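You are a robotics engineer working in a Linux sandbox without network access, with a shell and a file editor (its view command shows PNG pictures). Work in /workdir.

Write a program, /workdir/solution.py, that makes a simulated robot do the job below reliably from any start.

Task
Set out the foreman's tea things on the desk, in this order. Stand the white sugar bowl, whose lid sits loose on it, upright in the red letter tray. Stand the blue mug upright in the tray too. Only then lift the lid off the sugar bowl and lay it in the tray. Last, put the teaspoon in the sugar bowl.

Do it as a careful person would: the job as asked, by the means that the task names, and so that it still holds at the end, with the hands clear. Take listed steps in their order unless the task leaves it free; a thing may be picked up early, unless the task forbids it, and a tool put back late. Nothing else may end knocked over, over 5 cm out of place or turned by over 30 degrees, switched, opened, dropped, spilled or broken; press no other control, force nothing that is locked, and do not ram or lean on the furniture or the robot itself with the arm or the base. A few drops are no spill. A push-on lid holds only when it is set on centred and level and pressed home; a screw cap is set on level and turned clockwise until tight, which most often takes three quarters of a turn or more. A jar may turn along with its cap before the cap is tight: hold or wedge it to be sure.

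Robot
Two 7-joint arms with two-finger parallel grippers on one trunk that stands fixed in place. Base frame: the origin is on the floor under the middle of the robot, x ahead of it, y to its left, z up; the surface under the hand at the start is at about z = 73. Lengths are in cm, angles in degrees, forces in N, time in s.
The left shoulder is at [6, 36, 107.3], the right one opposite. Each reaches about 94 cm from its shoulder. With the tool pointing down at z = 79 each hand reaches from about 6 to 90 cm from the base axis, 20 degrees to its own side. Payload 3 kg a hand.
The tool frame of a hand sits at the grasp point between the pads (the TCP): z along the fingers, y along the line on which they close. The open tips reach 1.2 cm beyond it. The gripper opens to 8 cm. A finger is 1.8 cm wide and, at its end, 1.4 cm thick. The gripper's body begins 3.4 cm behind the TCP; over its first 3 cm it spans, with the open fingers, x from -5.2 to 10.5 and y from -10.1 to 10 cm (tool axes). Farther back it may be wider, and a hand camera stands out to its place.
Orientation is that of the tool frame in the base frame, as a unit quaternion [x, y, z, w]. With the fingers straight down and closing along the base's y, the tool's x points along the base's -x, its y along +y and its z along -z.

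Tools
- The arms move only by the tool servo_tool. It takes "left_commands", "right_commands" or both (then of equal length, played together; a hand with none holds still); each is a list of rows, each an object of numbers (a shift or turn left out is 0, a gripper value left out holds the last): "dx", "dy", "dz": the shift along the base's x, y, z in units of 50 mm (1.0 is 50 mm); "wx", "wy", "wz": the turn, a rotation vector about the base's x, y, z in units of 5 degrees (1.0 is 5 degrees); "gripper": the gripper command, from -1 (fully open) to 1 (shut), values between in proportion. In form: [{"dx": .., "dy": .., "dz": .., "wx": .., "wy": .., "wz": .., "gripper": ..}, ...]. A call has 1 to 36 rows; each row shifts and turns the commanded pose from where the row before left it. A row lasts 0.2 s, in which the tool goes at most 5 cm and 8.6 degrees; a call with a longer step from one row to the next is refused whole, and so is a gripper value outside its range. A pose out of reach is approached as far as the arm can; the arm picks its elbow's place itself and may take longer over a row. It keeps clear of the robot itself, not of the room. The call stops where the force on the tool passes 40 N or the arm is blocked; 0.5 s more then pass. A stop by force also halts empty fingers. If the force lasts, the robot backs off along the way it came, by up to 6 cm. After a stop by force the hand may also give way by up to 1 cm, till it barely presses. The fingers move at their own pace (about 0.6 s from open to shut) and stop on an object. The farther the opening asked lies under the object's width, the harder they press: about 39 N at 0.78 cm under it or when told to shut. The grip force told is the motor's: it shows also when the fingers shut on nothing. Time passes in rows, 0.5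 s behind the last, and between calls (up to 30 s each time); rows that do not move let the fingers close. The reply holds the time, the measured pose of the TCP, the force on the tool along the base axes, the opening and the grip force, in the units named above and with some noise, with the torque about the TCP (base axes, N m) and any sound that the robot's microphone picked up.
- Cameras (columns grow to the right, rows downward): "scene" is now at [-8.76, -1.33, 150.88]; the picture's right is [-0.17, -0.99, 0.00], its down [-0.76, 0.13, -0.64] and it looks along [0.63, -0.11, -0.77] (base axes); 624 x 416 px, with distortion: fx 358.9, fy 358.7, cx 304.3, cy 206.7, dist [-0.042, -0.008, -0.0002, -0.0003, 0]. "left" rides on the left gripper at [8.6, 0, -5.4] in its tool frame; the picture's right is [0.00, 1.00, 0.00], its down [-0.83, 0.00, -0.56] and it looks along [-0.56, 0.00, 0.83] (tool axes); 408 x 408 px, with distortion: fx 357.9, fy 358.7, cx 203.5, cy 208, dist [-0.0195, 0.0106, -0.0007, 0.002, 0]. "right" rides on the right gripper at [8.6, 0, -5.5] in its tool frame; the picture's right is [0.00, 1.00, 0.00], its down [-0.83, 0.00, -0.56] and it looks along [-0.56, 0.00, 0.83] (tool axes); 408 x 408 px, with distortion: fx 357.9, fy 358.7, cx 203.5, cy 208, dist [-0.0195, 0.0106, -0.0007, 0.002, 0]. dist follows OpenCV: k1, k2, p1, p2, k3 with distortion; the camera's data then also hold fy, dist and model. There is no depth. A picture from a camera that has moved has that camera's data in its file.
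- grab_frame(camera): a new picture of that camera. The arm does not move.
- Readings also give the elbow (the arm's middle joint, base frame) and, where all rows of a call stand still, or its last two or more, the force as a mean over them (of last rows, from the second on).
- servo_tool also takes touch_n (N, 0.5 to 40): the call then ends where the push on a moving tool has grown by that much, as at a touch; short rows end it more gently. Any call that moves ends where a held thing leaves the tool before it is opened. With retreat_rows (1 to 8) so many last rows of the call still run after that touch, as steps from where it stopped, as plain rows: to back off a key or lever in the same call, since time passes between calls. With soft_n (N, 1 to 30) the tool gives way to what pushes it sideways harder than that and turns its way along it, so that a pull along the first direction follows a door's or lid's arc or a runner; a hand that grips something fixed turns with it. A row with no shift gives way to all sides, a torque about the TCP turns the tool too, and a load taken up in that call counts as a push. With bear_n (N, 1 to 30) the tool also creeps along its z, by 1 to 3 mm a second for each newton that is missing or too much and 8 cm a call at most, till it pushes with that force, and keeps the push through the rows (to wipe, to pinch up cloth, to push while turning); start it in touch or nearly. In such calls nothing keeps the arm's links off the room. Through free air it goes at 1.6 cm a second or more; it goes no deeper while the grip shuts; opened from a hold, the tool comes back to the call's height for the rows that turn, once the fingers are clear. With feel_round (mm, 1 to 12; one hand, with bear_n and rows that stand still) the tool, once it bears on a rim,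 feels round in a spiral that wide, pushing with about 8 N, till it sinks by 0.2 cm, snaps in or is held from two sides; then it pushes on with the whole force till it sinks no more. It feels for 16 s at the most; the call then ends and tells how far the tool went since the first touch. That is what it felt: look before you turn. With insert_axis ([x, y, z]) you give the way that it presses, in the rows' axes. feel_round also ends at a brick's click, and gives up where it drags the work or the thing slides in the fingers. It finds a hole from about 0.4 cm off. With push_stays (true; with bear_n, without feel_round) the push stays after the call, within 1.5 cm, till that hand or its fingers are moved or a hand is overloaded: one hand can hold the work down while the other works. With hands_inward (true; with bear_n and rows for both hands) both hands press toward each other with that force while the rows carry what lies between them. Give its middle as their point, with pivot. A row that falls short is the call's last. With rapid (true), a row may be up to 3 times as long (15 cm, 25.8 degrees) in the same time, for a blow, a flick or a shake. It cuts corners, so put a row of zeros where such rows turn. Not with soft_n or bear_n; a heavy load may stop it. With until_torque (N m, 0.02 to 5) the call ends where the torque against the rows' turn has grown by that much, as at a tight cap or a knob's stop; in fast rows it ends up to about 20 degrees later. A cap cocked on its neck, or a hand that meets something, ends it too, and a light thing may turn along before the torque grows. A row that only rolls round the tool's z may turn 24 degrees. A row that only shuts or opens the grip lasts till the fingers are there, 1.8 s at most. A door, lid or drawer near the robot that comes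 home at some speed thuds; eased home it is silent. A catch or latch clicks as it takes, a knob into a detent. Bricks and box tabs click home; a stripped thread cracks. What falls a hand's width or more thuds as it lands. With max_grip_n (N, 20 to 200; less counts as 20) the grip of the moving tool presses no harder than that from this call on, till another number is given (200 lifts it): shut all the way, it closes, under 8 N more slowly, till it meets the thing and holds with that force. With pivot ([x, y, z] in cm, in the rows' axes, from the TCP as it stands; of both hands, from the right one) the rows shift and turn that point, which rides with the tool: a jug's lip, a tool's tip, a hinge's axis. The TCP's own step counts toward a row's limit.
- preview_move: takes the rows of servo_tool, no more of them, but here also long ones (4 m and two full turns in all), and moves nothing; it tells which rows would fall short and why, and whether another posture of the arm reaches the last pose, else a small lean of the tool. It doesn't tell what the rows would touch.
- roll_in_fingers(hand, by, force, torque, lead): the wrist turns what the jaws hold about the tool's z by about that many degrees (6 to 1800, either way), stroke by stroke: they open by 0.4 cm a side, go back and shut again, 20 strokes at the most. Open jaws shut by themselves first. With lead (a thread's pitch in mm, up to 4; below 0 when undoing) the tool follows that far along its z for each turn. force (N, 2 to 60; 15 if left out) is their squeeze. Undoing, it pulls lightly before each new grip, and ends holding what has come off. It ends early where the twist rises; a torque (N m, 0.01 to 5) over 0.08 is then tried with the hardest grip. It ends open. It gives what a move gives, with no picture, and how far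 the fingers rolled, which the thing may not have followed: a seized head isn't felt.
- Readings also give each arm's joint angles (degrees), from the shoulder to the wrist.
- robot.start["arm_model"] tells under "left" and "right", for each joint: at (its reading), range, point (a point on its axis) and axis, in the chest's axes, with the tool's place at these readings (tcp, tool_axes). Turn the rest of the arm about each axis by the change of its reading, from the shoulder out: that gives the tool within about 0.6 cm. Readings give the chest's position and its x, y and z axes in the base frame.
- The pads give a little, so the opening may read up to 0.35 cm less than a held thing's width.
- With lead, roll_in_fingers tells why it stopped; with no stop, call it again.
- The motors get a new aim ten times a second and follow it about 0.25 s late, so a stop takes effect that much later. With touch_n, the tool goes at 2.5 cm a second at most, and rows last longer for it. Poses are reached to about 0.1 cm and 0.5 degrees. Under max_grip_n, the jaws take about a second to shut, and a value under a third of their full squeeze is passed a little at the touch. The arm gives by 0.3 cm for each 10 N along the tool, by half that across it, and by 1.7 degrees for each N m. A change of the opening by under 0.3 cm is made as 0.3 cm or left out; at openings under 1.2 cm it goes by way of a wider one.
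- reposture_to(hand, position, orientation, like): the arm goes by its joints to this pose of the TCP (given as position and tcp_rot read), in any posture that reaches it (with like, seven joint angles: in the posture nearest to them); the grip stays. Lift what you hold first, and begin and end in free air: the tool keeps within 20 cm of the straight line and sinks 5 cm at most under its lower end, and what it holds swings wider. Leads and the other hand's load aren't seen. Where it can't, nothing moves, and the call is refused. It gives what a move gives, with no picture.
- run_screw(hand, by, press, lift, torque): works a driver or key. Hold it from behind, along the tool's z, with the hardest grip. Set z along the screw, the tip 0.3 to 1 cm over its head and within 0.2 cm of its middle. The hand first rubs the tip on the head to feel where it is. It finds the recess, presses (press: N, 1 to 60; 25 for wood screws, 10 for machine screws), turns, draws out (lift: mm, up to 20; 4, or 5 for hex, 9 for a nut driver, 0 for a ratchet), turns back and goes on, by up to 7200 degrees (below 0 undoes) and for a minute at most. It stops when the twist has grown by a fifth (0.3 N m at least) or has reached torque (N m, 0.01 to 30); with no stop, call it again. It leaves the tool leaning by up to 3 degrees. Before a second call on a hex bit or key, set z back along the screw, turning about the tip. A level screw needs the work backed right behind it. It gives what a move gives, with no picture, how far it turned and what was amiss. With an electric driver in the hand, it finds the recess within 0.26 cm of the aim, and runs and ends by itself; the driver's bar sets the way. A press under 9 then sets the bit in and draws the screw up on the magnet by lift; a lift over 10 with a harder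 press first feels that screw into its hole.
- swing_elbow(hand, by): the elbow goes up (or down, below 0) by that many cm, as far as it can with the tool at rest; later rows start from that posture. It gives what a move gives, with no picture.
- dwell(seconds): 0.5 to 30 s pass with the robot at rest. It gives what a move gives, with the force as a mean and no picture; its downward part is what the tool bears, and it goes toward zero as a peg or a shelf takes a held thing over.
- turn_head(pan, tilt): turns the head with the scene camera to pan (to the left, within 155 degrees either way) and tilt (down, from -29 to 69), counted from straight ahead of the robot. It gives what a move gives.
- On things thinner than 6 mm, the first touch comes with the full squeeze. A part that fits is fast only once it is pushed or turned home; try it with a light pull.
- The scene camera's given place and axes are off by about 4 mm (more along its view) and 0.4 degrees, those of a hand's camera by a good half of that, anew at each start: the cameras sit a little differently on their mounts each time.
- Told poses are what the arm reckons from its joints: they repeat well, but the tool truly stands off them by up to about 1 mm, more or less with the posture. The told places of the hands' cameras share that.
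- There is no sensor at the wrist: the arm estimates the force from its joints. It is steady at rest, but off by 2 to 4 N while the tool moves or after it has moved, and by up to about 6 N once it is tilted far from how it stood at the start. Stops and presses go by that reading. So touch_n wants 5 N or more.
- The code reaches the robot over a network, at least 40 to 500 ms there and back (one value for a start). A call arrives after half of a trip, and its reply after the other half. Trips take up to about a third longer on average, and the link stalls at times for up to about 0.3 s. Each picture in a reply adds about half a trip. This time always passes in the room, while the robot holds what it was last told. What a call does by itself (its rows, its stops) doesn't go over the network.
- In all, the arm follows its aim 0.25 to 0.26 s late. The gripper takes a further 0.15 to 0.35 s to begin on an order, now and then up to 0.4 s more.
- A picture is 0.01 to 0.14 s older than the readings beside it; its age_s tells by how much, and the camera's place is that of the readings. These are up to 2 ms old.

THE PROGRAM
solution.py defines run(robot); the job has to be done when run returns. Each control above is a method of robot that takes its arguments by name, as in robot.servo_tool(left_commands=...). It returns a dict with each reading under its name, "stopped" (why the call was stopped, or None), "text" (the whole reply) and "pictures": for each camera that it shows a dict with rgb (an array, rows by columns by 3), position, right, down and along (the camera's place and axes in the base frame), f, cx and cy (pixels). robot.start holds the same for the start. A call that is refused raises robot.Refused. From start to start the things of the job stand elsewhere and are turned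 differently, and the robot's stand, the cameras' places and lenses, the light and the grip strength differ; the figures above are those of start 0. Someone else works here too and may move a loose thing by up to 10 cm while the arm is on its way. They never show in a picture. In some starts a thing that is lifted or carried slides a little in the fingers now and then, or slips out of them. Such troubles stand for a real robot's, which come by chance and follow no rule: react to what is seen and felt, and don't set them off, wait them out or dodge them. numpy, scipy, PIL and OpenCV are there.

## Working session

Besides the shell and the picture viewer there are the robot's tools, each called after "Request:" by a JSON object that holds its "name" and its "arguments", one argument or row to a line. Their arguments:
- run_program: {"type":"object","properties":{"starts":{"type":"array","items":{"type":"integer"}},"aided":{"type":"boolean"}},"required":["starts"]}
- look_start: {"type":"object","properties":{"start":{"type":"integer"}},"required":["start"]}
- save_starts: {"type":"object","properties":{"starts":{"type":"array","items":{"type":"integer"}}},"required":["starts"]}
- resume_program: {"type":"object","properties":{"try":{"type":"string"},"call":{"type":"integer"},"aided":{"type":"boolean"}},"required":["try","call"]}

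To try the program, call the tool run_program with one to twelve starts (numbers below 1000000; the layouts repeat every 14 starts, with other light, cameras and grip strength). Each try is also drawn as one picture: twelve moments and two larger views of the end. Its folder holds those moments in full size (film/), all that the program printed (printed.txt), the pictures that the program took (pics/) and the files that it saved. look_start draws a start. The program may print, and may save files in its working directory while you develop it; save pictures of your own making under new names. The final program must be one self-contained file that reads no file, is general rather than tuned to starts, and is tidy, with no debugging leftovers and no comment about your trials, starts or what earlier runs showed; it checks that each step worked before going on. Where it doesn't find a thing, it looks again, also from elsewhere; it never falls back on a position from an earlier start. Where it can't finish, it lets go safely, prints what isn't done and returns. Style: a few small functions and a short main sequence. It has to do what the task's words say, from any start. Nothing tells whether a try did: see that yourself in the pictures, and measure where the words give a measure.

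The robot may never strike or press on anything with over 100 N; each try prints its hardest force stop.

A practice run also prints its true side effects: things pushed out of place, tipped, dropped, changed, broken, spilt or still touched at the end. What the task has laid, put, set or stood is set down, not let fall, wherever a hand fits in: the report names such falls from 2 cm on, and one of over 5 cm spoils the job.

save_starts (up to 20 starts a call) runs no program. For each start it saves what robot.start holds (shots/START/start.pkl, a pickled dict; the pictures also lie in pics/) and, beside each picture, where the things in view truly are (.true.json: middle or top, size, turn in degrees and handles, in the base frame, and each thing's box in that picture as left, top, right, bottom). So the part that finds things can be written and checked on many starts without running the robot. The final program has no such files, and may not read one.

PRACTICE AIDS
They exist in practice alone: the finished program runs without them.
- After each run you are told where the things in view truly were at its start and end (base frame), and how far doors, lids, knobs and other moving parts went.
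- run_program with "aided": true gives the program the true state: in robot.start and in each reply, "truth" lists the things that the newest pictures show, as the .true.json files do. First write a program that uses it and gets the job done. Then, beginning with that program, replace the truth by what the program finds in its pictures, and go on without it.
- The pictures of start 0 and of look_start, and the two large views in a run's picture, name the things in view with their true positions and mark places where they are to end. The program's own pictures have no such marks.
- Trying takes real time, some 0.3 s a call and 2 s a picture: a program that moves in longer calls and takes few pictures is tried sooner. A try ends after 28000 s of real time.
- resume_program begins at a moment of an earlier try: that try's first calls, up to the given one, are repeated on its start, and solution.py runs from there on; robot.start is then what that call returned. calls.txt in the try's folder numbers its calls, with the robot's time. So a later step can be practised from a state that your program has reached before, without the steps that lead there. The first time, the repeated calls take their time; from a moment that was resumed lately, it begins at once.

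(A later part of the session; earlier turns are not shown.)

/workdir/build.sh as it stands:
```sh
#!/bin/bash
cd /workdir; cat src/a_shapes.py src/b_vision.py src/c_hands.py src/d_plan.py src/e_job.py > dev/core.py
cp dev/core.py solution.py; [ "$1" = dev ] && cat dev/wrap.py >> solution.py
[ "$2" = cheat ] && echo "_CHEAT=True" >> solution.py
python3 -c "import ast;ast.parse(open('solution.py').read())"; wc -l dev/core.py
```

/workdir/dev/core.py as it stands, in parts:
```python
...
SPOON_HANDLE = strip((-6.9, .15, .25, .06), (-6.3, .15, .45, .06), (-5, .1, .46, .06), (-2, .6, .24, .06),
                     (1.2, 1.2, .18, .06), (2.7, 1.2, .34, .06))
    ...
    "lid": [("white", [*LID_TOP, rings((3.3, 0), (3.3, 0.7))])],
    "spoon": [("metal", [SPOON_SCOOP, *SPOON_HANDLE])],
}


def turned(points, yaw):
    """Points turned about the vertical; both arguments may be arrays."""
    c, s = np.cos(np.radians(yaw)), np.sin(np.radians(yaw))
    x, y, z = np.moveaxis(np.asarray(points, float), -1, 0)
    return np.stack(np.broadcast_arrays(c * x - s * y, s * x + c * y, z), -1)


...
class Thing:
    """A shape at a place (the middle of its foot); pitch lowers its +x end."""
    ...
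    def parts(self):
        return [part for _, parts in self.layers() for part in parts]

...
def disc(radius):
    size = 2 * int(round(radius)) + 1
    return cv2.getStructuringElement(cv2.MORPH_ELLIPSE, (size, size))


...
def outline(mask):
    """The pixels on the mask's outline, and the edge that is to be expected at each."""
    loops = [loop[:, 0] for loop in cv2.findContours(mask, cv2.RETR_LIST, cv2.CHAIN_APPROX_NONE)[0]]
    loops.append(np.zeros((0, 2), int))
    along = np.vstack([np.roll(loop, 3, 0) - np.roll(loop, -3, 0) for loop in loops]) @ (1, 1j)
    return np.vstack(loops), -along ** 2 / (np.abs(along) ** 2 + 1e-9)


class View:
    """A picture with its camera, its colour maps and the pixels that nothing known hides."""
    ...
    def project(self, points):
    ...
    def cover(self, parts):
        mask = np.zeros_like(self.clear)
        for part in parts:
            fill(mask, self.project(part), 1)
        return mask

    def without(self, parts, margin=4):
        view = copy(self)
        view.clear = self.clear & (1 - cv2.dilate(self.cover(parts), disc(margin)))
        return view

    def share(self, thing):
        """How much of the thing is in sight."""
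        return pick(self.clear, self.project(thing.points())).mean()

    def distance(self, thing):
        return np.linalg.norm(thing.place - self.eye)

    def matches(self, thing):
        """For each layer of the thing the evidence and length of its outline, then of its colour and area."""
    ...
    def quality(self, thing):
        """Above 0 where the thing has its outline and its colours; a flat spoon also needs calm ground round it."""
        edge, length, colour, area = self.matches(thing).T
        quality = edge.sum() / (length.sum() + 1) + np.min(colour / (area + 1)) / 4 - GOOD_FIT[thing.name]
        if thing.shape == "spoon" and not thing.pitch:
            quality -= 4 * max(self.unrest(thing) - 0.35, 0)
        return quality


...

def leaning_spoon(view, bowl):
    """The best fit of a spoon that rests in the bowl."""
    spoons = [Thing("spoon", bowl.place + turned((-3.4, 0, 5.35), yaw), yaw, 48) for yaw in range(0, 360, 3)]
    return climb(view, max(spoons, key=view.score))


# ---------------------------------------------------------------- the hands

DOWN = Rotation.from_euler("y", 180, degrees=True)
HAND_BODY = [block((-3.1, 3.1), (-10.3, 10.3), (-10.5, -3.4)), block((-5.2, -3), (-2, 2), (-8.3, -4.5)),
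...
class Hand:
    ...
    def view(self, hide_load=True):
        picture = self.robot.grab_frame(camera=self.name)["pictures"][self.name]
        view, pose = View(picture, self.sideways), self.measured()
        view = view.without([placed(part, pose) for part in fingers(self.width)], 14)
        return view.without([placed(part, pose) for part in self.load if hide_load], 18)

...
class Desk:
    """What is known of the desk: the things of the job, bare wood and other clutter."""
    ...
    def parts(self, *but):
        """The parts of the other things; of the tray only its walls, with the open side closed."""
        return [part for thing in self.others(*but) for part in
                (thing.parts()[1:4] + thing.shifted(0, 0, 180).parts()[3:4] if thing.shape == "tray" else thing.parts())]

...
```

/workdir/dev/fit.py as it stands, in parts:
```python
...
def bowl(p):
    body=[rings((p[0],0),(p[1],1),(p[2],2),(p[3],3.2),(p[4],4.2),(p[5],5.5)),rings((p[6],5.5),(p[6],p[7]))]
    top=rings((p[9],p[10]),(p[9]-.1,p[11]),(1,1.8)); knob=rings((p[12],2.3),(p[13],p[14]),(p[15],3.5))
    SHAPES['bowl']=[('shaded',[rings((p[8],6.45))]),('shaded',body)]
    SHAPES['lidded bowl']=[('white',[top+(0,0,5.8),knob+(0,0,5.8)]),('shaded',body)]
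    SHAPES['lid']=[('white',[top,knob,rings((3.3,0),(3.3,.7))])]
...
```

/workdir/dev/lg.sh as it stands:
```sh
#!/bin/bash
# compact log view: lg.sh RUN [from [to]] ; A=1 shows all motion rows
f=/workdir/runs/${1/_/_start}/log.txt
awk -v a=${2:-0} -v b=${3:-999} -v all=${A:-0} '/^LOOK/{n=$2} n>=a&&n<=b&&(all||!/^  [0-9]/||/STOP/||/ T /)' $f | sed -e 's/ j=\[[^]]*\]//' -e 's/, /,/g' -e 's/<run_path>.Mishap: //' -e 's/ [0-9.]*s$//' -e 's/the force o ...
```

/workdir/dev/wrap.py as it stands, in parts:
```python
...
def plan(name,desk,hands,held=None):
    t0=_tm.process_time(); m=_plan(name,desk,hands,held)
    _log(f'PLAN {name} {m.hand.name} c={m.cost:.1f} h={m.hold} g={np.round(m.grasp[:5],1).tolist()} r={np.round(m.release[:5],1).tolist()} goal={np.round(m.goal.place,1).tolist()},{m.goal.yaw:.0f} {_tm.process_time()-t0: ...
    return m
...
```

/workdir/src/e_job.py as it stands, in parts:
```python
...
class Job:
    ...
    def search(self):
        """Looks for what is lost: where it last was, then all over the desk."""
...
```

Request:
{"name": "run_program", "arguments": {
  "starts": [3,4,5,7,9,10],
  "aided": true
}}

```text
start 3: the program ran to its end; ended at 351 s after 149 calls; force stops 0; side effects: none; picture: runs/015_start3/film.png
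truly, at the start (base frame, cm): sugar bowl middle [73.0, 3.0, 76.2], turned 180.0 degrees; card tray top [71.2, -28.7, 73.4], turned 11.0 degrees; mug middle [61.0, 37.8, 77.7], turned 51.0 degrees; sugar bowl lid middle [73.0, 3.0, 80.6], turned -180.0 degrees; teaspoon middle [62.1, 19.0, 73.7], turned 108.0 degrees; letter tray middle [71.2, -28.7, 76.2], turned 11.0 degrees
truly, at the end (base frame, cm): sugar bowl middle [74.9, -18.3, 76.6], turned -153.0 degrees; card tray top [71.2, -28.7, 73.4], turned 11.0 degrees; mug middle [64.3, -22.1, 78.1], turned -86.0 degrees; sugar bowl lid middle [75.9, -34.1, 75.2], turned -133.0 degrees; teaspoon middle [76.0, -20.7, 79.1], turned 132.0 degrees
truly, parts that move: monitor power button slides from 0 (shut) to 2 (open) mm: -0 at the start, -0 to -0 on the way, -0 at the end; top foremans desk drawer slides from 0 (shut) to 525 (open) mm: 0 at the start, 0 to 0 on the way, 0 at the end; middle foremans desk drawer slides from 0 (shut) to 525 (open) mm: 0 at the start, 0 to 0 on the way, 0 at the end; desk phone nine key slides from 0 (shut) to 2 (open) mm: -0 at the start, -0 to -0 on the way, -0 at the end
bowl: it dropped from under its lid

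start 4: the program ran to its end; ended at 354 s after 186 calls; force stops 0; side effects: none; picture: runs/015_start4/film.png
truly, at the start (base frame, cm): sugar bowl middle [73.0, 13.0, 76.2], turned 180.0 degrees; card tray top [70.9, -12.6, 73.4], turned 84.0 degrees; mug middle [91.3, 24.2, 77.7], turned 107.0 degrees; sugar bowl lid middle [73.0, 13.0, 80.6], turned 180.0 degrees; teaspoon middle [60.2, 8.0, 73.7], turned -164.0 degrees; letter tray middle [70.9, -12.6, 76.2], turned 84.0 degrees
truly, at the end (base frame, cm): sugar bowl middle [62.1, -9.7, 76.6], turned 125.0 degrees; card tray top [71.1, -12.4, 73.4], turned 84.0 degrees; mug middle [73.9, -4.3, 78.1], turned 32.0 degrees; sugar bowl lid middle [61.0, -12.0, 81.7], turned 118.0 degrees; teaspoon middle [60.2, 8.0, 73.7], turned -164.0 degrees
truly, parts that move: monitor power button slides from 0 (shut) to 2 (open) mm: -0 at the start, -0 to -0 on the way, -0 at the end; top foremans desk drawer slides from 0 (shut) to 525 (open) mm: 0 at the start, 0 to 0 on the way, 0 at the end
mug: the mug is not to be seen
lid: the bowl is not to be seen
lid: the fingers missed it
lid: the fingers met something
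lid: the fingers met something
lid: the fingers met something
lid: the fingers met something
lid: the fingers met something
lid: the bowl is not to be seen
lid: the fingers met something
lid: the fingers met something
Not done: the lid is not in the tray
Not done: the teaspoon is not in the sugar bowl

start 5: the program ran to its end; ended at 209 s after 99 calls; force stops 1, the hardest at 40 N; side effects: none; picture: runs/015_start5/film.png
truly, at the start (base frame, cm): sugar bowl middle [73.0, 3.0, 76.2], turned 180.0 degrees; card tray top [73.7, -16.9, 73.4], turned 87.0 degrees; mug middle [59.6, 11.6, 77.7], turned 85.0 degrees; sugar bowl lid middle [73.0, 3.0, 80.6], turned -180.0 degrees; teaspoon middle [84.6, 9.0, 73.7], turned -91.0 degrees; letter tray middle [73.7, -16.9, 76.2], turned 87.0 degrees
truly, at the end (base frame, cm): sugar bowl middle [64.1, -10.7, 76.6], turned -120.0 degrees; card tray top [73.7, -16.9, 73.4], turned 88.0 degrees; mug middle [65.1, -20.4, 78.1], turned 46.0 degrees; sugar bowl lid middle [79.7, -17.4, 75.2], turned -155.0 degrees; teaspoon middle [85.4, 8.9, 73.7], turned -70.0 degrees
truly, parts that move: monitor power button slides from 0 (shut) to 2 (open) mm: -0 at the start, -0 to -0 on the way, -0 at the end; top foremans desk drawer slides from 0 (shut) to 525 (open) mm: 0 at the start, 0 to 0 on the way, 0 at the end

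start 7: the program ran to its end; ended at 199 s after 99 calls; force stops 0; side effects: none; picture: runs/015_start7/film.png
truly, at the start (base frame, cm): sugar bowl middle [73.0, 8.0, 76.2], turned 180.0 degrees; card tray top [66.8, -19.8, 73.4], turned -178.0 degrees; mug middle [66.6, 24.6, 77.7], turned 132.0 degrees; sugar bowl lid middle [73.0, 8.0, 80.6], turned -180.0 degrees; teaspoon middle [70.8, 39.9, 73.7], turned 149.0 degrees; letter tray middle [66.8, -19.8, 76.2], turned -178.0 degrees
truly, at the end (base frame, cm): sugar bowl middle [66.7, -9.9, 76.6], turned 130.0 degrees; card tray top [66.8, -19.8, 73.4], turned -178.0 degrees; mug middle [60.8, -18.1, 78.1], turned 120.0 degrees; sugar bowl lid middle [73.4, -25.8, 75.2], turned 76.0 degrees; teaspoon middle [69.0, -10.7, 79.1], turned 175.0 degrees
truly, parts that move: top foremans desk drawer slides from 0 (shut) to 525 (open) mm: 0 at the start, 0 to 0 on the way, 0 at the end; middle foremans desk drawer slides from 0 (shut) to 525 (open) mm: 0 at the start, 0 to 0 on the way, 0 at the end; desk phone zero key slides from 0 (shut) to 2 (open) mm: -0 at the start, -0 to -0 on the way, -0 at the end; desk phone nine key slides from 0 (shut) to 2 (open) mm: -0 at the start, -0 to -0 on the way, -0 at the end; monitor power button slides from 0 (shut) to 2 (open) mm: -0 at the start, -0 to -0 on the way, -0 at the end

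start 9: the program ran to its end; ended at 277 s after 129 calls; force stops 0; side effects: none; picture: runs/015_start9/film.png
truly, at the start (base frame, cm): sugar bowl middle [73.0, 8.0, 76.2], turned 180.0 degrees; card tray top [69.0, -13.8, 73.4], turned 86.0 degrees; mug middle [73.4, 20.1, 77.7], turned 86.0 degrees; sugar bowl lid middle [73.0, 8.0, 80.6], turned 180.0 degrees; teaspoon middle [79.0, 34.8, 73.7], turned 3.0 degrees; letter tray middle [69.0, -13.8, 76.2], turned 86.0 degrees
truly, at the end (base frame, cm): sugar bowl middle [78.7, -9.4, 76.6], turned 179.0 degrees; card tray top [69.0, -13.8, 73.4], turned 86.0 degrees; mug middle [61.4, -7.3, 78.1], turned 18.0 degrees; sugar bowl lid middle [70.9, -17.3, 75.2], turned -110.0 degrees; teaspoon middle [80.7, -7.6, 79.1], turned -136.0 degrees
truly, parts that move: monitor power button slides from 0 (shut) to 2 (open) mm: -0 at the start, -0 to -0 on the way, -0 at the end; top foremans desk drawer slides from 0 (shut) to 525 (open) mm: 0 at the start, 0 to 0 on the way, 0 at the end; middle foremans desk drawer slides from 0 (shut) to 525 (open) mm: 0 at the start, 0 to 0 on the way, 0 at the end
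bowl: stopped in row 4 (left hand): the held thing left the tool; the commanded pose is now the measured one

start 10: the program ran to its end; ended at 318 s after 144 calls; force stops 0; side effects: none; picture: runs/015_start10/film.png
truly, at the start (base frame, cm): sugar bowl middle [73.0, 8.0, 76.2], turned 180.0 degrees; card tray top [67.6, -31.7, 73.4], turned 15.0 degrees; mug middle [92.3, 32.9, 77.7], turned -98.0 degrees; sugar bowl lid middle [73.0, 8.0, 80.6], turned -180.0 degrees; teaspoon middle [58.5, 27.5, 73.7], turned 120.0 degrees; letter tray middle [67.6, -31.7, 76.2], turned 15.0 degrees
truly, at the end (base frame, cm): sugar bowl middle [70.7, -20.5, 76.6], turned -148.0 degrees; card tray top [67.6, -31.7, 73.4], turned 15.0 degrees; mug middle [59.6, -25.3, 78.1], turned -97.0 degrees; sugar bowl lid middle [72.4, -36.6, 75.2], turned 137.0 degrees; teaspoon middle [72.1, -22.7, 79.1], turned 139.0 degrees
truly, parts that move: monitor power button slides from 0 (shut) to 2 (open) mm: -0 at the start, -0 to -0 on the way, -0 at the end; top foremans desk drawer slides from 0 (shut) to 525 (open) mm: 0 at the start, 0 to 0 on the way, 0 at the end; middle foremans desk drawer slides from 0 (shut) to 525 (open) mm: 0 at the start, 0 to 0 on the way, 0 at the end; desk phone zero key slides from 0 (shut) to 2 (open) mm: -0 at the start, -0 to -0 on the way, -0 at the end; desk phone nine key slides from 0 (shut) to 2 (open) mm: -0 at the start, -0 to -0 on the way, -0 at the end
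bowl: it dropped from under its lid
```

```bash
cd /workdir && A=1 dev/lg.sh 015_5 18 | tail -42 | cut -c1-160; for s in 3 10; do echo == $s; A=1 dev/lg.sh 015_$s | grep -E -B5 -A8 "^FEEL" | cut -c1-400 | grep -v "^PLAN" ; done; grep FEEL runs/015_start3/log.txt
```

```text
LOOK 18 1.5s | spoon q0.20 e=[-0.23,0.35] 1
PLAN spoon left c=8.2 h=1 g=[84.4,11.8,74.4,-50.0,22.0] r=[67.5,-8.5,82.3,-150.0,-34.0] goal=[67.4,-8.6,79.5],210
  165.8 l n=1  [84.34,11.79,78.18,-50.02,22.07,0.12] F=[0.7,0.2,-0.9] w=7.97  
  167.8 l n=7 T [84.36,11.81,74.86,-50.0,22.12,0.01] F=[-0.1,1.0,-0.3] w=7.97  
  169.5 l n=6 T [84.41,11.79,74.44,-50.06,22.24,0.08] F=[0.4,0.8,5.3] w=7.97  
MOVED spoon [84.6,9.0,73.7] -91.0 -> [85.9,9.4,74.1] -60.0 tilt 87
  170.9 l n=4  [84.3,11.74,74.43,-50.27,21.87,0.07] F=[0.5,1.6,0.5] w=0.18 STOP the force on the tool passed its limit at 40  
HELD spoon [85.4,8.9,73.7] -70.0 tilt 13 foot 72.7
  172.1 l n=3  [84.32,11.63,75.91,-50.45,21.98,0.16] F=[0.8,-0.4,-0.7] w=2.74  
PLAN spoon left c=3.8 h=1 g=[84.4,11.8,74.4,-90.0,22.0] r=[67.5,-8.5,82.3,-150.0,-34.0] goal=[67.4,-8.6,79.5],210
HELD spoon [85.4,8.9,73.7] -70.0 tilt 13 foot 72.7
  178.0 l n=24  [67.56,-8.52,90.88,-150.49,-34.23,-0.26] F=[0.3,-0.3,-0.7] w=2.74  
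HELD spoon [85.4,8.9,73.7] -70.0 tilt 13 foot 72.7
LOOK 19
PLAN spoon left c=1.3 h=1 g=[84.4,11.8,74.4,-90.0,22.0] r=[67.5,-8.5,82.3,-150.0,-34.0] goal=[67.4,-8.6,79.5],210
HELD spoon [85.4,8.9,73.7] -70.0 tilt 13 foot 72.7
  182.3 l n=14 T [67.51,-8.59,84.31,-150.34,-34.08,-0.12] F=[0.1,0.8,0.1] w=2.74  
HELD spoon [85.4,8.9,73.7] -70.0 tilt 13 foot 72.7
  185.3 l n=12 T [67.54,-8.57,81.93,-150.34,-34.08,-0.12] F=[0.4,0.9,-0.8] w=2.74  
RELEASE spoon
HELD spoon [85.4,8.9,73.7] -70.0 tilt 13 foot 72.7
  187.3 l n=4  [67.54,-8.57,81.93,-150.34,-34.08,-0.12] F=[0.4,0.8,-0.7] w=7.99  
  188.1 l n=1  [67.53,-8.57,82.33,-150.34,-34.08,-0.12] F=[0.0,1.0,-1.6] w=7.99  
  189.4 l n=4  [67.55,-8.54,89.28,-150.35,-33.98,-0.16] F=[-0.1,1.0,-0.7] w=7.99  
  194.4 l n=22  [61.82,-4.64,98.38,-36.47,-0.07,0.22] F=[-0.1,0.9,-1.0] w=7.99  
LOOK 20 1.4s | lid q0.52 e=[-0.35,0.08] | bowl q0.57 e=[-0.05,-0.01] | mug q0.50 e=[-0.0,0.19] 1
  199.5 l n=15  [35.07,47.82,108.37,-0.34,-0.0,0.23] F=[0.0,-1.4,0.1] w=7.99  
  203.2 r n=12  [60.91,-11.54,97.95,23.65,-0.59,-0.58] F=[-0.3,-0.6,1.4] w=4.55  
LOOK 21 1.4s | lid q0.51 e=[0.08,0.02] | bowl q0.61 e=[-0.02,0.03] | mug q0.46 e=[0.11,0.08] 0 | spoon q0.04 at [67.0,-7.2,78.8] 184 48
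  208.6 r n=12  [35.0,-47.94,107.94,-0.23,-0.46,-0.46] F=[0.3,0.2,-0.5] w=4.55  
== 3
  134.4 r n=4 T [74.72,-18.26,84.31,45.12,19.82,-0.01] F=[0.0,1.5,0.6] w=1.9  
HELD lid [75.1,-17.9,81.0] -135.0 tilt 0 foot 79.2
  137.4 r n=12 T [74.73,-18.32,82.71,45.17,19.94,-0.06] F=[-1.3,3.6,1.2] w=1.9 STOP touch
HELD lid [74.5,-17.7,81.0] -136.0 tilt 0 foot 79.2
  154.9 r n=3 T [74.11,-18.16,82.67,45.05,20.1,-0.23] F=[1.8,-2.4,7.6] w=1.9  
FEEL clock: 154.9 / left_position: [35.08,47.95,107.99] / left_tcp_rot: [0.001,1.0,-0.002,0.001] / left_force: [1.2,0.6,-0.1] / left_mean force: [1.12,0.11,0.08] / left_torque: [-0.17,0.08,-
RELEASE lid
HELD lid [74.4,-17.7,81.0] -136.0 tilt 0 foot 79.2
  157.3 r n=4  [74.07,-18.11,82.67,45.05,20.1,-0.23] F=[-0.3,0.3,1.3] w=4.58  
  158.9 r n=4  [73.99,-17.95,89.19,45.02,20.04,-0.08] F=[-1.6,1.9,0.3] w=4.58  
  161.4 r n=8  [68.15,-19.52,97.54,14.82,0.13,0.1] F=[-1.0,2.4,-0.3] w=4.58  
LOOK 13 0.2s | lidded bowl q0.60 e=[-0.19,-0.08]
  164.7 r n=7  [72.92,-19.93,89.28,60.26,-0.21,-0.14] F=[0.4,1.7,0.8] w=4.58  
== 10
  122.9 l n=4 T [72.52,4.18,84.02,-60.14,9.86,0.14] F=[0.1,0.7,-1.0] w=1.86  
HELD lid [72.5,4.1,81.3] 130.0 tilt 1 foot 79.4
  125.2 l n=12 T [72.48,4.17,83.05,-60.14,9.92,0.04] F=[-0.9,0.5,0.2] w=1.86 STOP touch
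HELD lid [72.9,4.4,80.7] 133.0 tilt 2 foot 78.7
  131.9 l n=3 T [72.9,4.5,82.48,-60.39,9.98,-0.04] F=[-0.8,0.3,1.5] w=1.86 STOP it sank and bears again,or is held from two  
FEEL clock: 131.9 / left_position: [72.9,4.5,82.48] / left_tcp_rot: [0.501,0.861,-0.044,0.075] / left_force: [-0.8,0.3,1.5] / left_mean force: [0.43,-0.61,6.91] / left_torque: [0.06,-0.04,0.
RELEASE lid
HELD lid [72.8,4.3,80.6] 133.0 tilt 0 foot 78.8
  133.9 l n=4  [72.94,4.51,82.47,-60.24,9.92,0.05] F=[-0.1,1.2,0.2] w=4.58  
  135.5 l n=4  [72.94,4.47,89.4,-60.28,9.88,-0.1] F=[0.5,0.4,0.1] w=4.58  
  137.8 l n=7  [66.33,7.08,98.01,-25.65,0.11,0.03] F=[-0.3,0.1,-0.1] w=4.58  
LOOK 13 0.2s | lidded bowl q0.54 e=[0.15,-0.14]
  142.4 l n=14  [34.89,47.93,107.94,-0.0,-0.0,-0.11] F=[0.9,0.0,-0.1] w=4.58  
FEEL clock: 154.9 / left_position: [35.08, 47.95, 107.99] / left_tcp_rot: [0.001, 1.0, -0.002, 0.001] / left_force: [1.2, 0.6, -0.1] / left_mean force: [1.12, 0.11, 0.08] / left_torque: [-0.17, 0.08, -0.05] / left_grip_width: 7.97 / left_grip_force: 0.0 / left_joint angles: [-6.6, -45.2, -14.2, 156.2, -10.5, 68.4, -12.9] / left_elbow: [-10.91, 36.11, 135.19] / right_position: [74.11, -18.16, 82.67] / right_tcp_rot: [-0.377, 0.91, 0.065, 0.162]
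```

```bash
cd /workdir && dev/lg.sh 015_4 5 20 | cut -c1-170
```

```text
LOOK 5 0.4s | lidded bowl q0.57 e=[-0.16,0.12]
PLAN bowl left c=-0.3 h=0 g=[72.8,13.1,79.4,-60.0,0.0] r=[61.1,-11.8,79.8,-120.0,0.0] goal=[61.1,-11.8,73.4],240
LOOK 6 0.2s | lidded bowl q0.53 e=[-0.16,0.12]
PLAN bowl left c=-0.8 h=0 g=[72.8,13.1,79.4,-60.0,0.0] r=[61.1,-11.8,79.8,-120.0,0.0] goal=[61.1,-11.8,73.4],240
  48.5 l n=13 T [71.49,15.34,79.78,-59.84,-0.06,0.1] F=[-1.1,0.1,0.2] w=7.99  
  51.8 l n=6 T [72.81,13.14,79.24,-59.85,0.04,0.16] F=[0.6,-1.4,3.2] w=7.99  
HELD bowl [72.9,13.0,77.5] 180.0 tilt 0 foot 74.3
PLAN bowl left c=1.7 h=0 g=[72.8,13.1,79.4,0.0,0.0] r=[61.1,-11.8,79.8,-120.0,0.0] goal=[61.1,-11.8,73.4],240
HELD bowl [62.0,-9.9,81.9] 125.0 tilt 0 foot 78.7
FAULT capture 11 13
HELD bowl [62.0,-9.9,78.0] 125.0 tilt 0 foot 74.7
  60.5 l n=8 T [62.03,-9.65,80.99,-114.75,0.16,0.03] F=[-0.7,-0.6,-3.9] w=7.96  
HELD bowl [62.0,-9.9,76.7] 125.0 tilt 0 foot 73.4
  63.1 l n=12 T [62.04,-9.7,79.65,-114.75,0.19,-0.12] F=[0.9,-1.3,-2.2] w=7.96 STOP touch
HELD bowl [62.0,-9.9,76.6] 125.0 tilt 0 foot 73.4
HELD bowl [61.9,-9.9,76.6] 125.0 tilt 0 foot 73.4
HELD bowl [61.9,-9.9,76.6] 125.0 tilt 0 foot 73.4
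HELD bowl [61.9,-9.9,76.6] 125.0 tilt 0 foot 73.4
HELD bowl [61.9,-9.9,76.6] 125.0 tilt 0 foot 73.4
HELD bowl [61.9,-9.9,76.6] 125.0 tilt 0 foot 73.4
LOOK 7
PLAN bowl left c=-0.8 h=0 g=[72.8,13.1,79.4,0.0,0.0] r=[61.1,-11.8,79.8,-120.0,0.0] goal=[61.1,-11.8,73.4],240
HELD bowl [61.9,-9.9,76.6] 125.0 tilt 0 foot 73.4
LIDALONE False 7.6
HELD bowl [61.9,-9.9,76.6] 125.0 tilt 0 foot 73.4
  72.2 l n=4 T [61.17,-11.78,81.87,-120.0,-0.21,-0.14] F=[-1.0,-1.1,-1.0] w=7.6 STOP touch
RELEASE bowl
HELD bowl [61.9,-9.9,76.6] 125.0 tilt 0 foot 73.4
LOOK 8 0.9s | tray q0.31 e=[-0.17,0.21] -1 | lidded bowl q0.21 e=[-0.91,-2.25]
PLAN mug left c=9.2 h=38 g=[88.7,19.1,81.4,-23.9,25.0] r=[68.1,-5.3,81.8,-110.0,25.0] goal=[71.4,-7.0,73.4],20
LOOK 9 0.7s | mug q0.25 e=[-0.39,0.06] 1
PLAN mug left c=8.9 h=38 g=[89.6,19.2,81.4,-21.5,25.0] r=[68.1,-5.3,81.8,-110.0,25.0] goal=[71.4,-7.0,73.4],20
MOVED mug [91.3,24.2,77.7] 107.0 -> [90.6,29.5,77.7] 107.0 tilt 0
LOOK 10 2.0s LOST ['mug']
MISHAP the mug is not to be seen
MOVED mug [90.6,29.6,77.8] 107.0 -> [90.3,31.8,77.7] 107.0 tilt 0
LOOK 11 1.7s | mug q0.41 e=[-0.49,0.07] 1
PLAN mug left c=8.4 h=38 g=[88.5,26.8,81.4,-21.6,25.0] r=[68.1,-5.3,81.8,-110.0,25.0] goal=[71.4,-7.0,73.4],20
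LOOK 12 0.5s | mug q0.28 e=[-0.33,0.11] 1
PLAN mug left c=6.2 h=38 g=[88.7,26.8,81.4,-21.6,25.0] r=[68.1,-5.3,81.8,-110.0,25.0] goal=[71.4,-7.0,73.4],20
LOOK 13 1.0s | mug q0.23 e=[-0.33,0.03] 0
PLAN mug left c=6.2 h=38 g=[88.6,26.8,81.4,-22.8,25.0] r=[68.1,-5.3,81.8,-110.0,25.0] goal=[71.4,-7.0,73.4],20
  104.9 l n=11 T [88.57,26.93,81.44,-23.01,25.13,0.41] F=[0.0,-0.4,1.4] w=3.6  
MOVED mug [90.3,31.8,77.7] 107.0 -> [89.3,31.9,77.8] 119.0 tilt 1
HELD mug [89.4,31.8,78.8] 118.0 tilt 3 foot 73.7
PLAN mug left c=5.3 h=38 g=[88.6,26.8,81.4,-22.8,25.0] r=[68.1,-5.3,81.8,-110.0,25.0] goal=[71.4,-7.0,73.4],20
HELD mug [72.0,-4.2,83.3] 43.0 tilt 13 foot 77.4
HELD mug [72.1,-4.2,83.3] 43.0 tilt 13 foot 77.4
LOOK 14 0.9s | lidded bowl q0.15 e=[-1.78,-2.74]
PLAN mug left c=2.6 h=38 g=[88.6,26.8,81.4,-22.8,25.0] r=[68.1,-5.3,81.8,-110.0,25.0] goal=[71.4,-7.0,73.4],20
HELD mug [73.4,-4.5,78.7] 40.0 tilt 7 foot 73.2
  117.7 l n=14 T [68.13,-5.08,84.44,-110.33,24.94,0.24] F=[0.1,-0.1,0.0] w=0.32 STOP touch
RELEASE mug
HELD mug [73.9,-4.3,78.1] 32.0 tilt 0 foot 73.4
LOOK 15 0.5s | mug q0.49 e=[-0.29,0.14] 1 | lidded bowl q0.29 e=[-1.2,-2.4]
PLAN lid right c=0.8 h=0 g=[60.9,-12.1,82.6,75.0,0.0] r=[76.0,-19.1,76.8,60.0,0.0] goal=[76.0,-19.1,73.4],60
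LOOK 16 0.9s | lidded bowl q0.19 e=[-0.25,-0.86]
PLAN lid right c=0.6 h=0 g=[61.9,-10.6,82.6,75.0,0.0] r=[76.0,-19.1,76.8,60.0,0.0] goal=[76.0,-19.1,73.4],60
LOOK 17 0.8s LOST ['bowl']
MISHAP the bowl is not to be seen
LOOK 18 2.3s | mug q0.35 e=[-0.11,-0.14] 2 | spoon q0.30 e=[-0.36,-0.14] -1 LOST ['bowl']
LOOK 19 0.6s LOST ['bowl']
LOOK 20 0.5s LOST ['bowl']
```

```bash
cd /workdir/dev && cat > lean.py <<'EOF'
import pickle,glob,sys,numpy as np,cv2
from core import *
def load(f):
    d=pickle.load(open(f,'rb')); 
    if 'bowl' not in d['after'] or d['after']['bowl'][0]!='bowl' or d['held']=='spoon' or not d['truth']: return
    k=Desk(); k.things={n:Thing(*t) for n,t in d['after'].items()}; b=k.things['bowl']
    v=View(d['pic'],d['sideways']); v.clear=np.unpackbits(d['clear'])[:v.clear.size].reshape(v.clear.shape)
    v=v.without(k.parts('spoon','bowl','tray'))
    if not(v.share(b)>.9 and v.distance(b)<60): return
    ts=[x for x in d['truth'] if x['name']=='teaspoon']; true=bool(ts and ts[0]['centre'][2]>77)
    return v,b,true,(ts[0] if ts else None),k
if __name__=='__main__':
  ims=[];neg=[]
  for f in sorted(f for g in sys.argv[1:] for f in glob.glob(f'../runs/{g}/v*.pkl')):
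    r=load(f)
    if not r: continue
    v,b,true,ts,k=r; s=leaning_spoon(v,b); q=v.quality(s); m=v.matches(s)[0]
    if true or q>-.08:
        print(f[8:],true,'q',round(q,2),'edge',round(m[0]/m[1],2),'col',round(m[2]/m[3],2),'d',round(v.distance(b)),'sh',round(v.share(s),2),(round(s.yaw),ts['yaw'],ts['tilt']) if true else '')
        im=v.rgb.copy(); px,_=outline(cv2.dilate(v.cover(s.parts()),disc(2))); im[px[:,1],px[:,0]]=(0,255,0) if true else (255,255,0)
        c=np.clip(v.project(b.place+(0,0,6)).astype(int),100,308); ims.append(im[c[1]-100:c[1]+100,c[0]-100:c[0]+100])
    else: neg.append(round(q,2))
  print(len(neg),sorted(neg)[::-1][:20])
  while len(ims)%8: ims.append(ims[0]*0)
  cv2.imwrite('v.png',np.vstack([np.hstack(ims[i:i+8]) for i in range(0,len(ims),8)])[...,::-1])
EOF
python3 lean.py '009_*' '015_*' '008_*'
```

```text
009_start0/v30.pkl True q 0.2 edge 0.63 col 0.68 d 34 sh 1.0 (92, 96.0, 46)
009_start1/v24.pkl True q 0.19 edge 0.66 col 0.56 d 33 sh 1.0 (135, 136.0, 47)
009_start2/v26.pkl True q 0.22 edge 0.72 col 0.4 d 33 sh 1.0 (274, -91.0, 44)
009_start3/v31.pkl True q 0.1 edge 0.54 col 0.62 d 33 sh 1.0 (134, 135.0, 44)
009_start4/v16.pkl False q 0.02 edge 0.51 col 0.44 d 19 sh 0.72 
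009_start4/v20.pkl False q 0.06 edge 0.59 col 0.3 d 24 sh 0.9 
009_start4/v23.pkl False q -0.06 edge 0.41 col 0.57 d 44 sh 1.0 
009_start5/v30.pkl True q 0.33 edge 0.76 col 0.68 d 33 sh 1.0 (198, -165.0, 44)
009_start6/v20.pkl True q 0.31 edge 0.73 col 0.73 d 33 sh 1.0 (193, -166.0, 49)
015_start10/v29.pkl True q 0.13 edge 0.56 col 0.69 d 33 sh 1.0 (140, 139.0, 46)
015_start3/v32.pkl True q 0.17 edge 0.6 col 0.69 d 33 sh 1.0 (128, 132.0, 46)
015_start5/v21.pkl False q 0.04 edge 0.55 col 0.34 d 32 sh 1.0 
015_start7/v20.pkl True q 0.29 edge 0.7 col 0.77 d 33 sh 1.0 (180, 175.0, 47)
015_start9/v27.pkl True q 0.25 edge 0.66 col 0.78 d 33 sh 1.0 (225, -136.0, 46)
15 [np.float64(-0.15), np.float64(-0.24), np.float64(-0.25), np.float64(-0.26), np.float64(-0.3), np.float64(-0.37), np.float64(-0.39), np.float64(-0.44), np.float64(-0.51), np.float64(-0.52), np.float64(-0.54), np.float64(-0.55), np.float64(-0.57), np.float64(-0.58), np.float64(-0.73)]
```

View /workdir/dev/v.png

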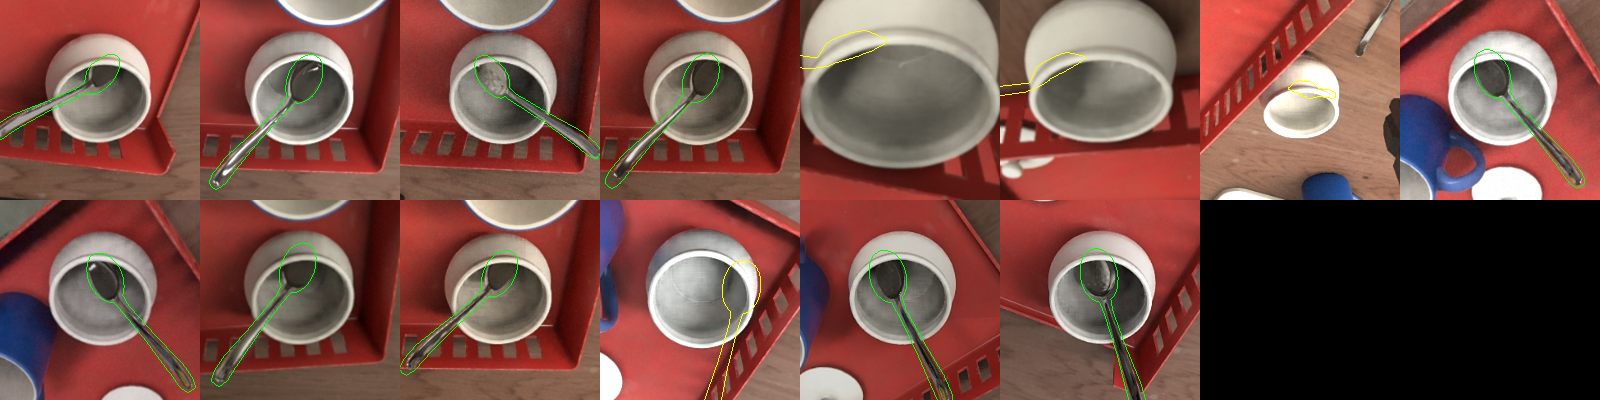

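```bash
cd /workdir && python3 - <<'EOF'
def sub(f,a,b):
    s=open(f).read(); assert s.count(a)==1,(f,a,s.count(a)); open(f,'w').write(s.replace(a,b))
A,B,C,D,E=['src/'+n+'.py' for n in('a_shapes','b_vision','c_hands','d_plan','e_job')]
sub(A,'''*SPOON_HANDLE])],
''','''*SPOON_HANDLE])],
    "leaning spoon": [("metal", SPOON_HANDLE)],
''')
s=open(B).read(); a=s.index('def leaning_spoon(')
open(B,'w').write(s[:a]+'''def leaning_spoon(view, bowl):
    """The best fit of the handle of a spoon that rests in the bowl."""
    def best(yaws, sides, pitches):
        return max((Thing("leaning spoon", bowl.place + turned((-3.3, side, 5.4), yaw), yaw, pitch)
                    for yaw, side, pitch in product(yaws, sides, pitches)), key=view.score)

    rough = best(range(0, 360, 3), (-0.7, 0, 0.7), [46])
    return best(rough.yaw + np.arange(-9, 10, 1.5), np.arange(-1, 1.1, 0.2), (42, 46, 50))
''')
sub(B,'if thing.shape == "spoon" and not thing.pitch:','if thing.shape == "spoon":')
sub(B,'a flat spoon also needs','a lying spoon also needs')
EOF
./build.sh dev; cd dev; time python3 lean.py '009_*' '015_*' '008_*' | sed 's/np.float64//g'
```

```text
1002 dev/core.py
009_start0/v30.pkl True q 0.3 edge 0.72 col 0.73 d 34 sh 1.0 (99, 96.0, 46)
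009_start1/v24.pkl True q 0.22 edge 0.64 col 0.71 d 33 sh 1.0 (135, 136.0, 47)
009_start2/v26.pkl True q 0.35 edge 0.76 col 0.78 d 33 sh 1.0 (274, -91.0, 44)
009_start3/v31.pkl True q 0.22 edge 0.66 col 0.66 d 33 sh 1.0 (129, 135.0, 44)
009_start5/v30.pkl True q 0.31 edge 0.8 col 0.43 d 33 sh 1.0 (200, -165.0, 44)
009_start6/v20.pkl True q 0.36 edge 0.81 col 0.64 d 33 sh 1.0 (190, -166.0, 49)
015_start10/v29.pkl True q 0.3 edge 0.73 col 0.68 d 33 sh 1.0 (140, 139.0, 46)
015_start3/v32.pkl True q 0.36 edge 0.77 col 0.75 d 33 sh 1.0 (126, 132.0, 46)
015_start7/v20.pkl True q 0.35 edge 0.78 col 0.67 d 33 sh 1.0 (182, 175.0, 47)
015_start9/v27.pkl True q 0.31 edge 0.73 col 0.72 d 33 sh 1.0 (224, -136.0, 46)
19 [(-0.11), (-0.15), (-0.25), (-0.27), (-0.31), (-0.32), (-0.35), (-0.38), (-0.39), (-0.42), (-0.43), (-0.5), (-0.51), (-0.52), (-0.53), (-0.63), (-0.66), (-0.68), (-0.69)]
real	0m19.571s
user	0m19.906s
sys	0m6.955s
```

```bash
cd /workdir && python3 - <<'EOF'
import glob,re
for f in sorted(glob.glob('runs/0*/log.txt')):
    if f[5:8] not in('006','007','008','009','015'): continue
    L=open(f).read().splitlines(); plan=None; out=[]
    for i,l in enumerate(L):
        if l.startswith('PLAN'): plan=l; st=0
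        if plan and plan.startswith('PLAN spoon') and ' n=6 T' in l:
            nx=[x for x in L[i+1:i+4] if ' n=4 ' in x]
            if nx:
                g=re.search(r'g=\[(.*?)\]',plan).group(1).split(', '); z=re.search(r'T \[(.*?)\]',l).group(1).split(', ')[2]; F=re.search(r'F=\[(.*?)\]',l).group(1).split(', ')[2]
                F2=re.search(r'F=\[(.*?)\]',nx[0]).group(1).split(', ')[2]
                out.append(f"{re.search(r'h=(\d+)',plan).group(1)}/t{float(g[4]):.0f} dz{float(z)-float(g[2]):+.2f} F{F}>{F2} w{re.search(r'w=(\S+)',nx[0]).group(1)}")
    if out: print(f[5:-8],' | '.join(out))
EOF
```

```text
Traceback (most recent call last):
  File "<stdin>", line 12, in <module>
AttributeError: 'NoneType' object has no attribute 'group'
```

```bash
cd /workdir && cat > dev/spoonstat.py <<'EOF'
import glob,re,sys
for f in sorted(f for g in sys.argv[1:] for f in glob.glob(f'/workdir/runs/{g}/log.txt')):
    L=open(f).read().splitlines(); plan=None; out=[]; held=False
    for i,l in enumerate(L):
        if l.startswith('PLAN'): plan=l
        if plan and plan.startswith('PLAN spoon') and ' n=6 T' in l and ' h=' in plan:
            nx=[x for x in L[i+1:i+6] if re.search(r' n=\d+  \[',x) and float(re.search(r'w=(\S+)',x).group(1))<1.2]
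            if nx:
                g=re.search(r'g=\[(.*?)\]',plan).group(1).split(', '); z=re.search(r'T \[(.*?)\]',l).group(1).split(', ')[2]; F=re.search(r'F=\[(.*?)\]',l).group(1).split(', ')[2]
                F2=re.search(r'F=\[(.*?)\]',nx[0]).group(1).split(', ')[2]; h=int(re.search(r'h=(\d+)',plan).group(1))
                out.append(f"a{(-2,1,-3.5)[h//8]} f{h//4%2} t{float(g[4]):.0f} dz{float(z)-float(g[2]):+.2f} F{F}>{F2} w{re.search(r'w=(\S+)',nx[0]).group(1)}")
    if out: print(f[14:-8],' | '.join(out))
EOF
python3 dev/spoonstat.py '00[6-9]_*' '015_*'
```

```text
009_start0 a-2 f1 t0 dz+0.07 F-0.1>-0.8 w0.61 | a-2 f0 t22 dz+0.05 F-1.1>-2.3 w0.59
009_start1 a1 f1 t0 dz-0.09 F4.0>7.0 w0.43 | a-2 f0 t22 dz+0.10 F1.3>0.6 w0.63
009_start2 a1 f0 t0 dz+0.17 F0.5>0.3 w0.43 | a-2 f1 t-30 dz-0.02 F1.1>2.2 w0.66
009_start3 a-2 f0 t22 dz+0.04 F2.5>0.8 w0.19 | a-2 f0 t22 dz+0.04 F2.3>2.2 w0.65 | a-2 f0 t22 dz+0.03 F1.9>1.5 w0.19 | a-2 f0 t22 dz+0.03 F0.7>1.3 w0.67
009_start5 a-3.5 f0 t22 dz+0.05 F1.2>2.2 w0.74
009_start6 a-2 f0 t22 dz+0.08 F0.0>0.0 w0.66
015_start10 a-2 f0 t22 dz+0.14 F2.0>0.5 w0.17
015_start3 a-2 f0 t22 dz+0.03 F5.8>8.8 w0.19
015_start5 a-2 f0 t22 dz+0.04 F5.3>0.5 w0.18
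015_start7 a-2 f1 t-30 dz+0.06 F1.0>0.9 w0.15
015_start9 a-2 f0 t0 dz+0.18 F1.0>0.7 w0.65 | a-2 f1 t-30 dz+0.06 F0.1>-0.5 w0.65
```

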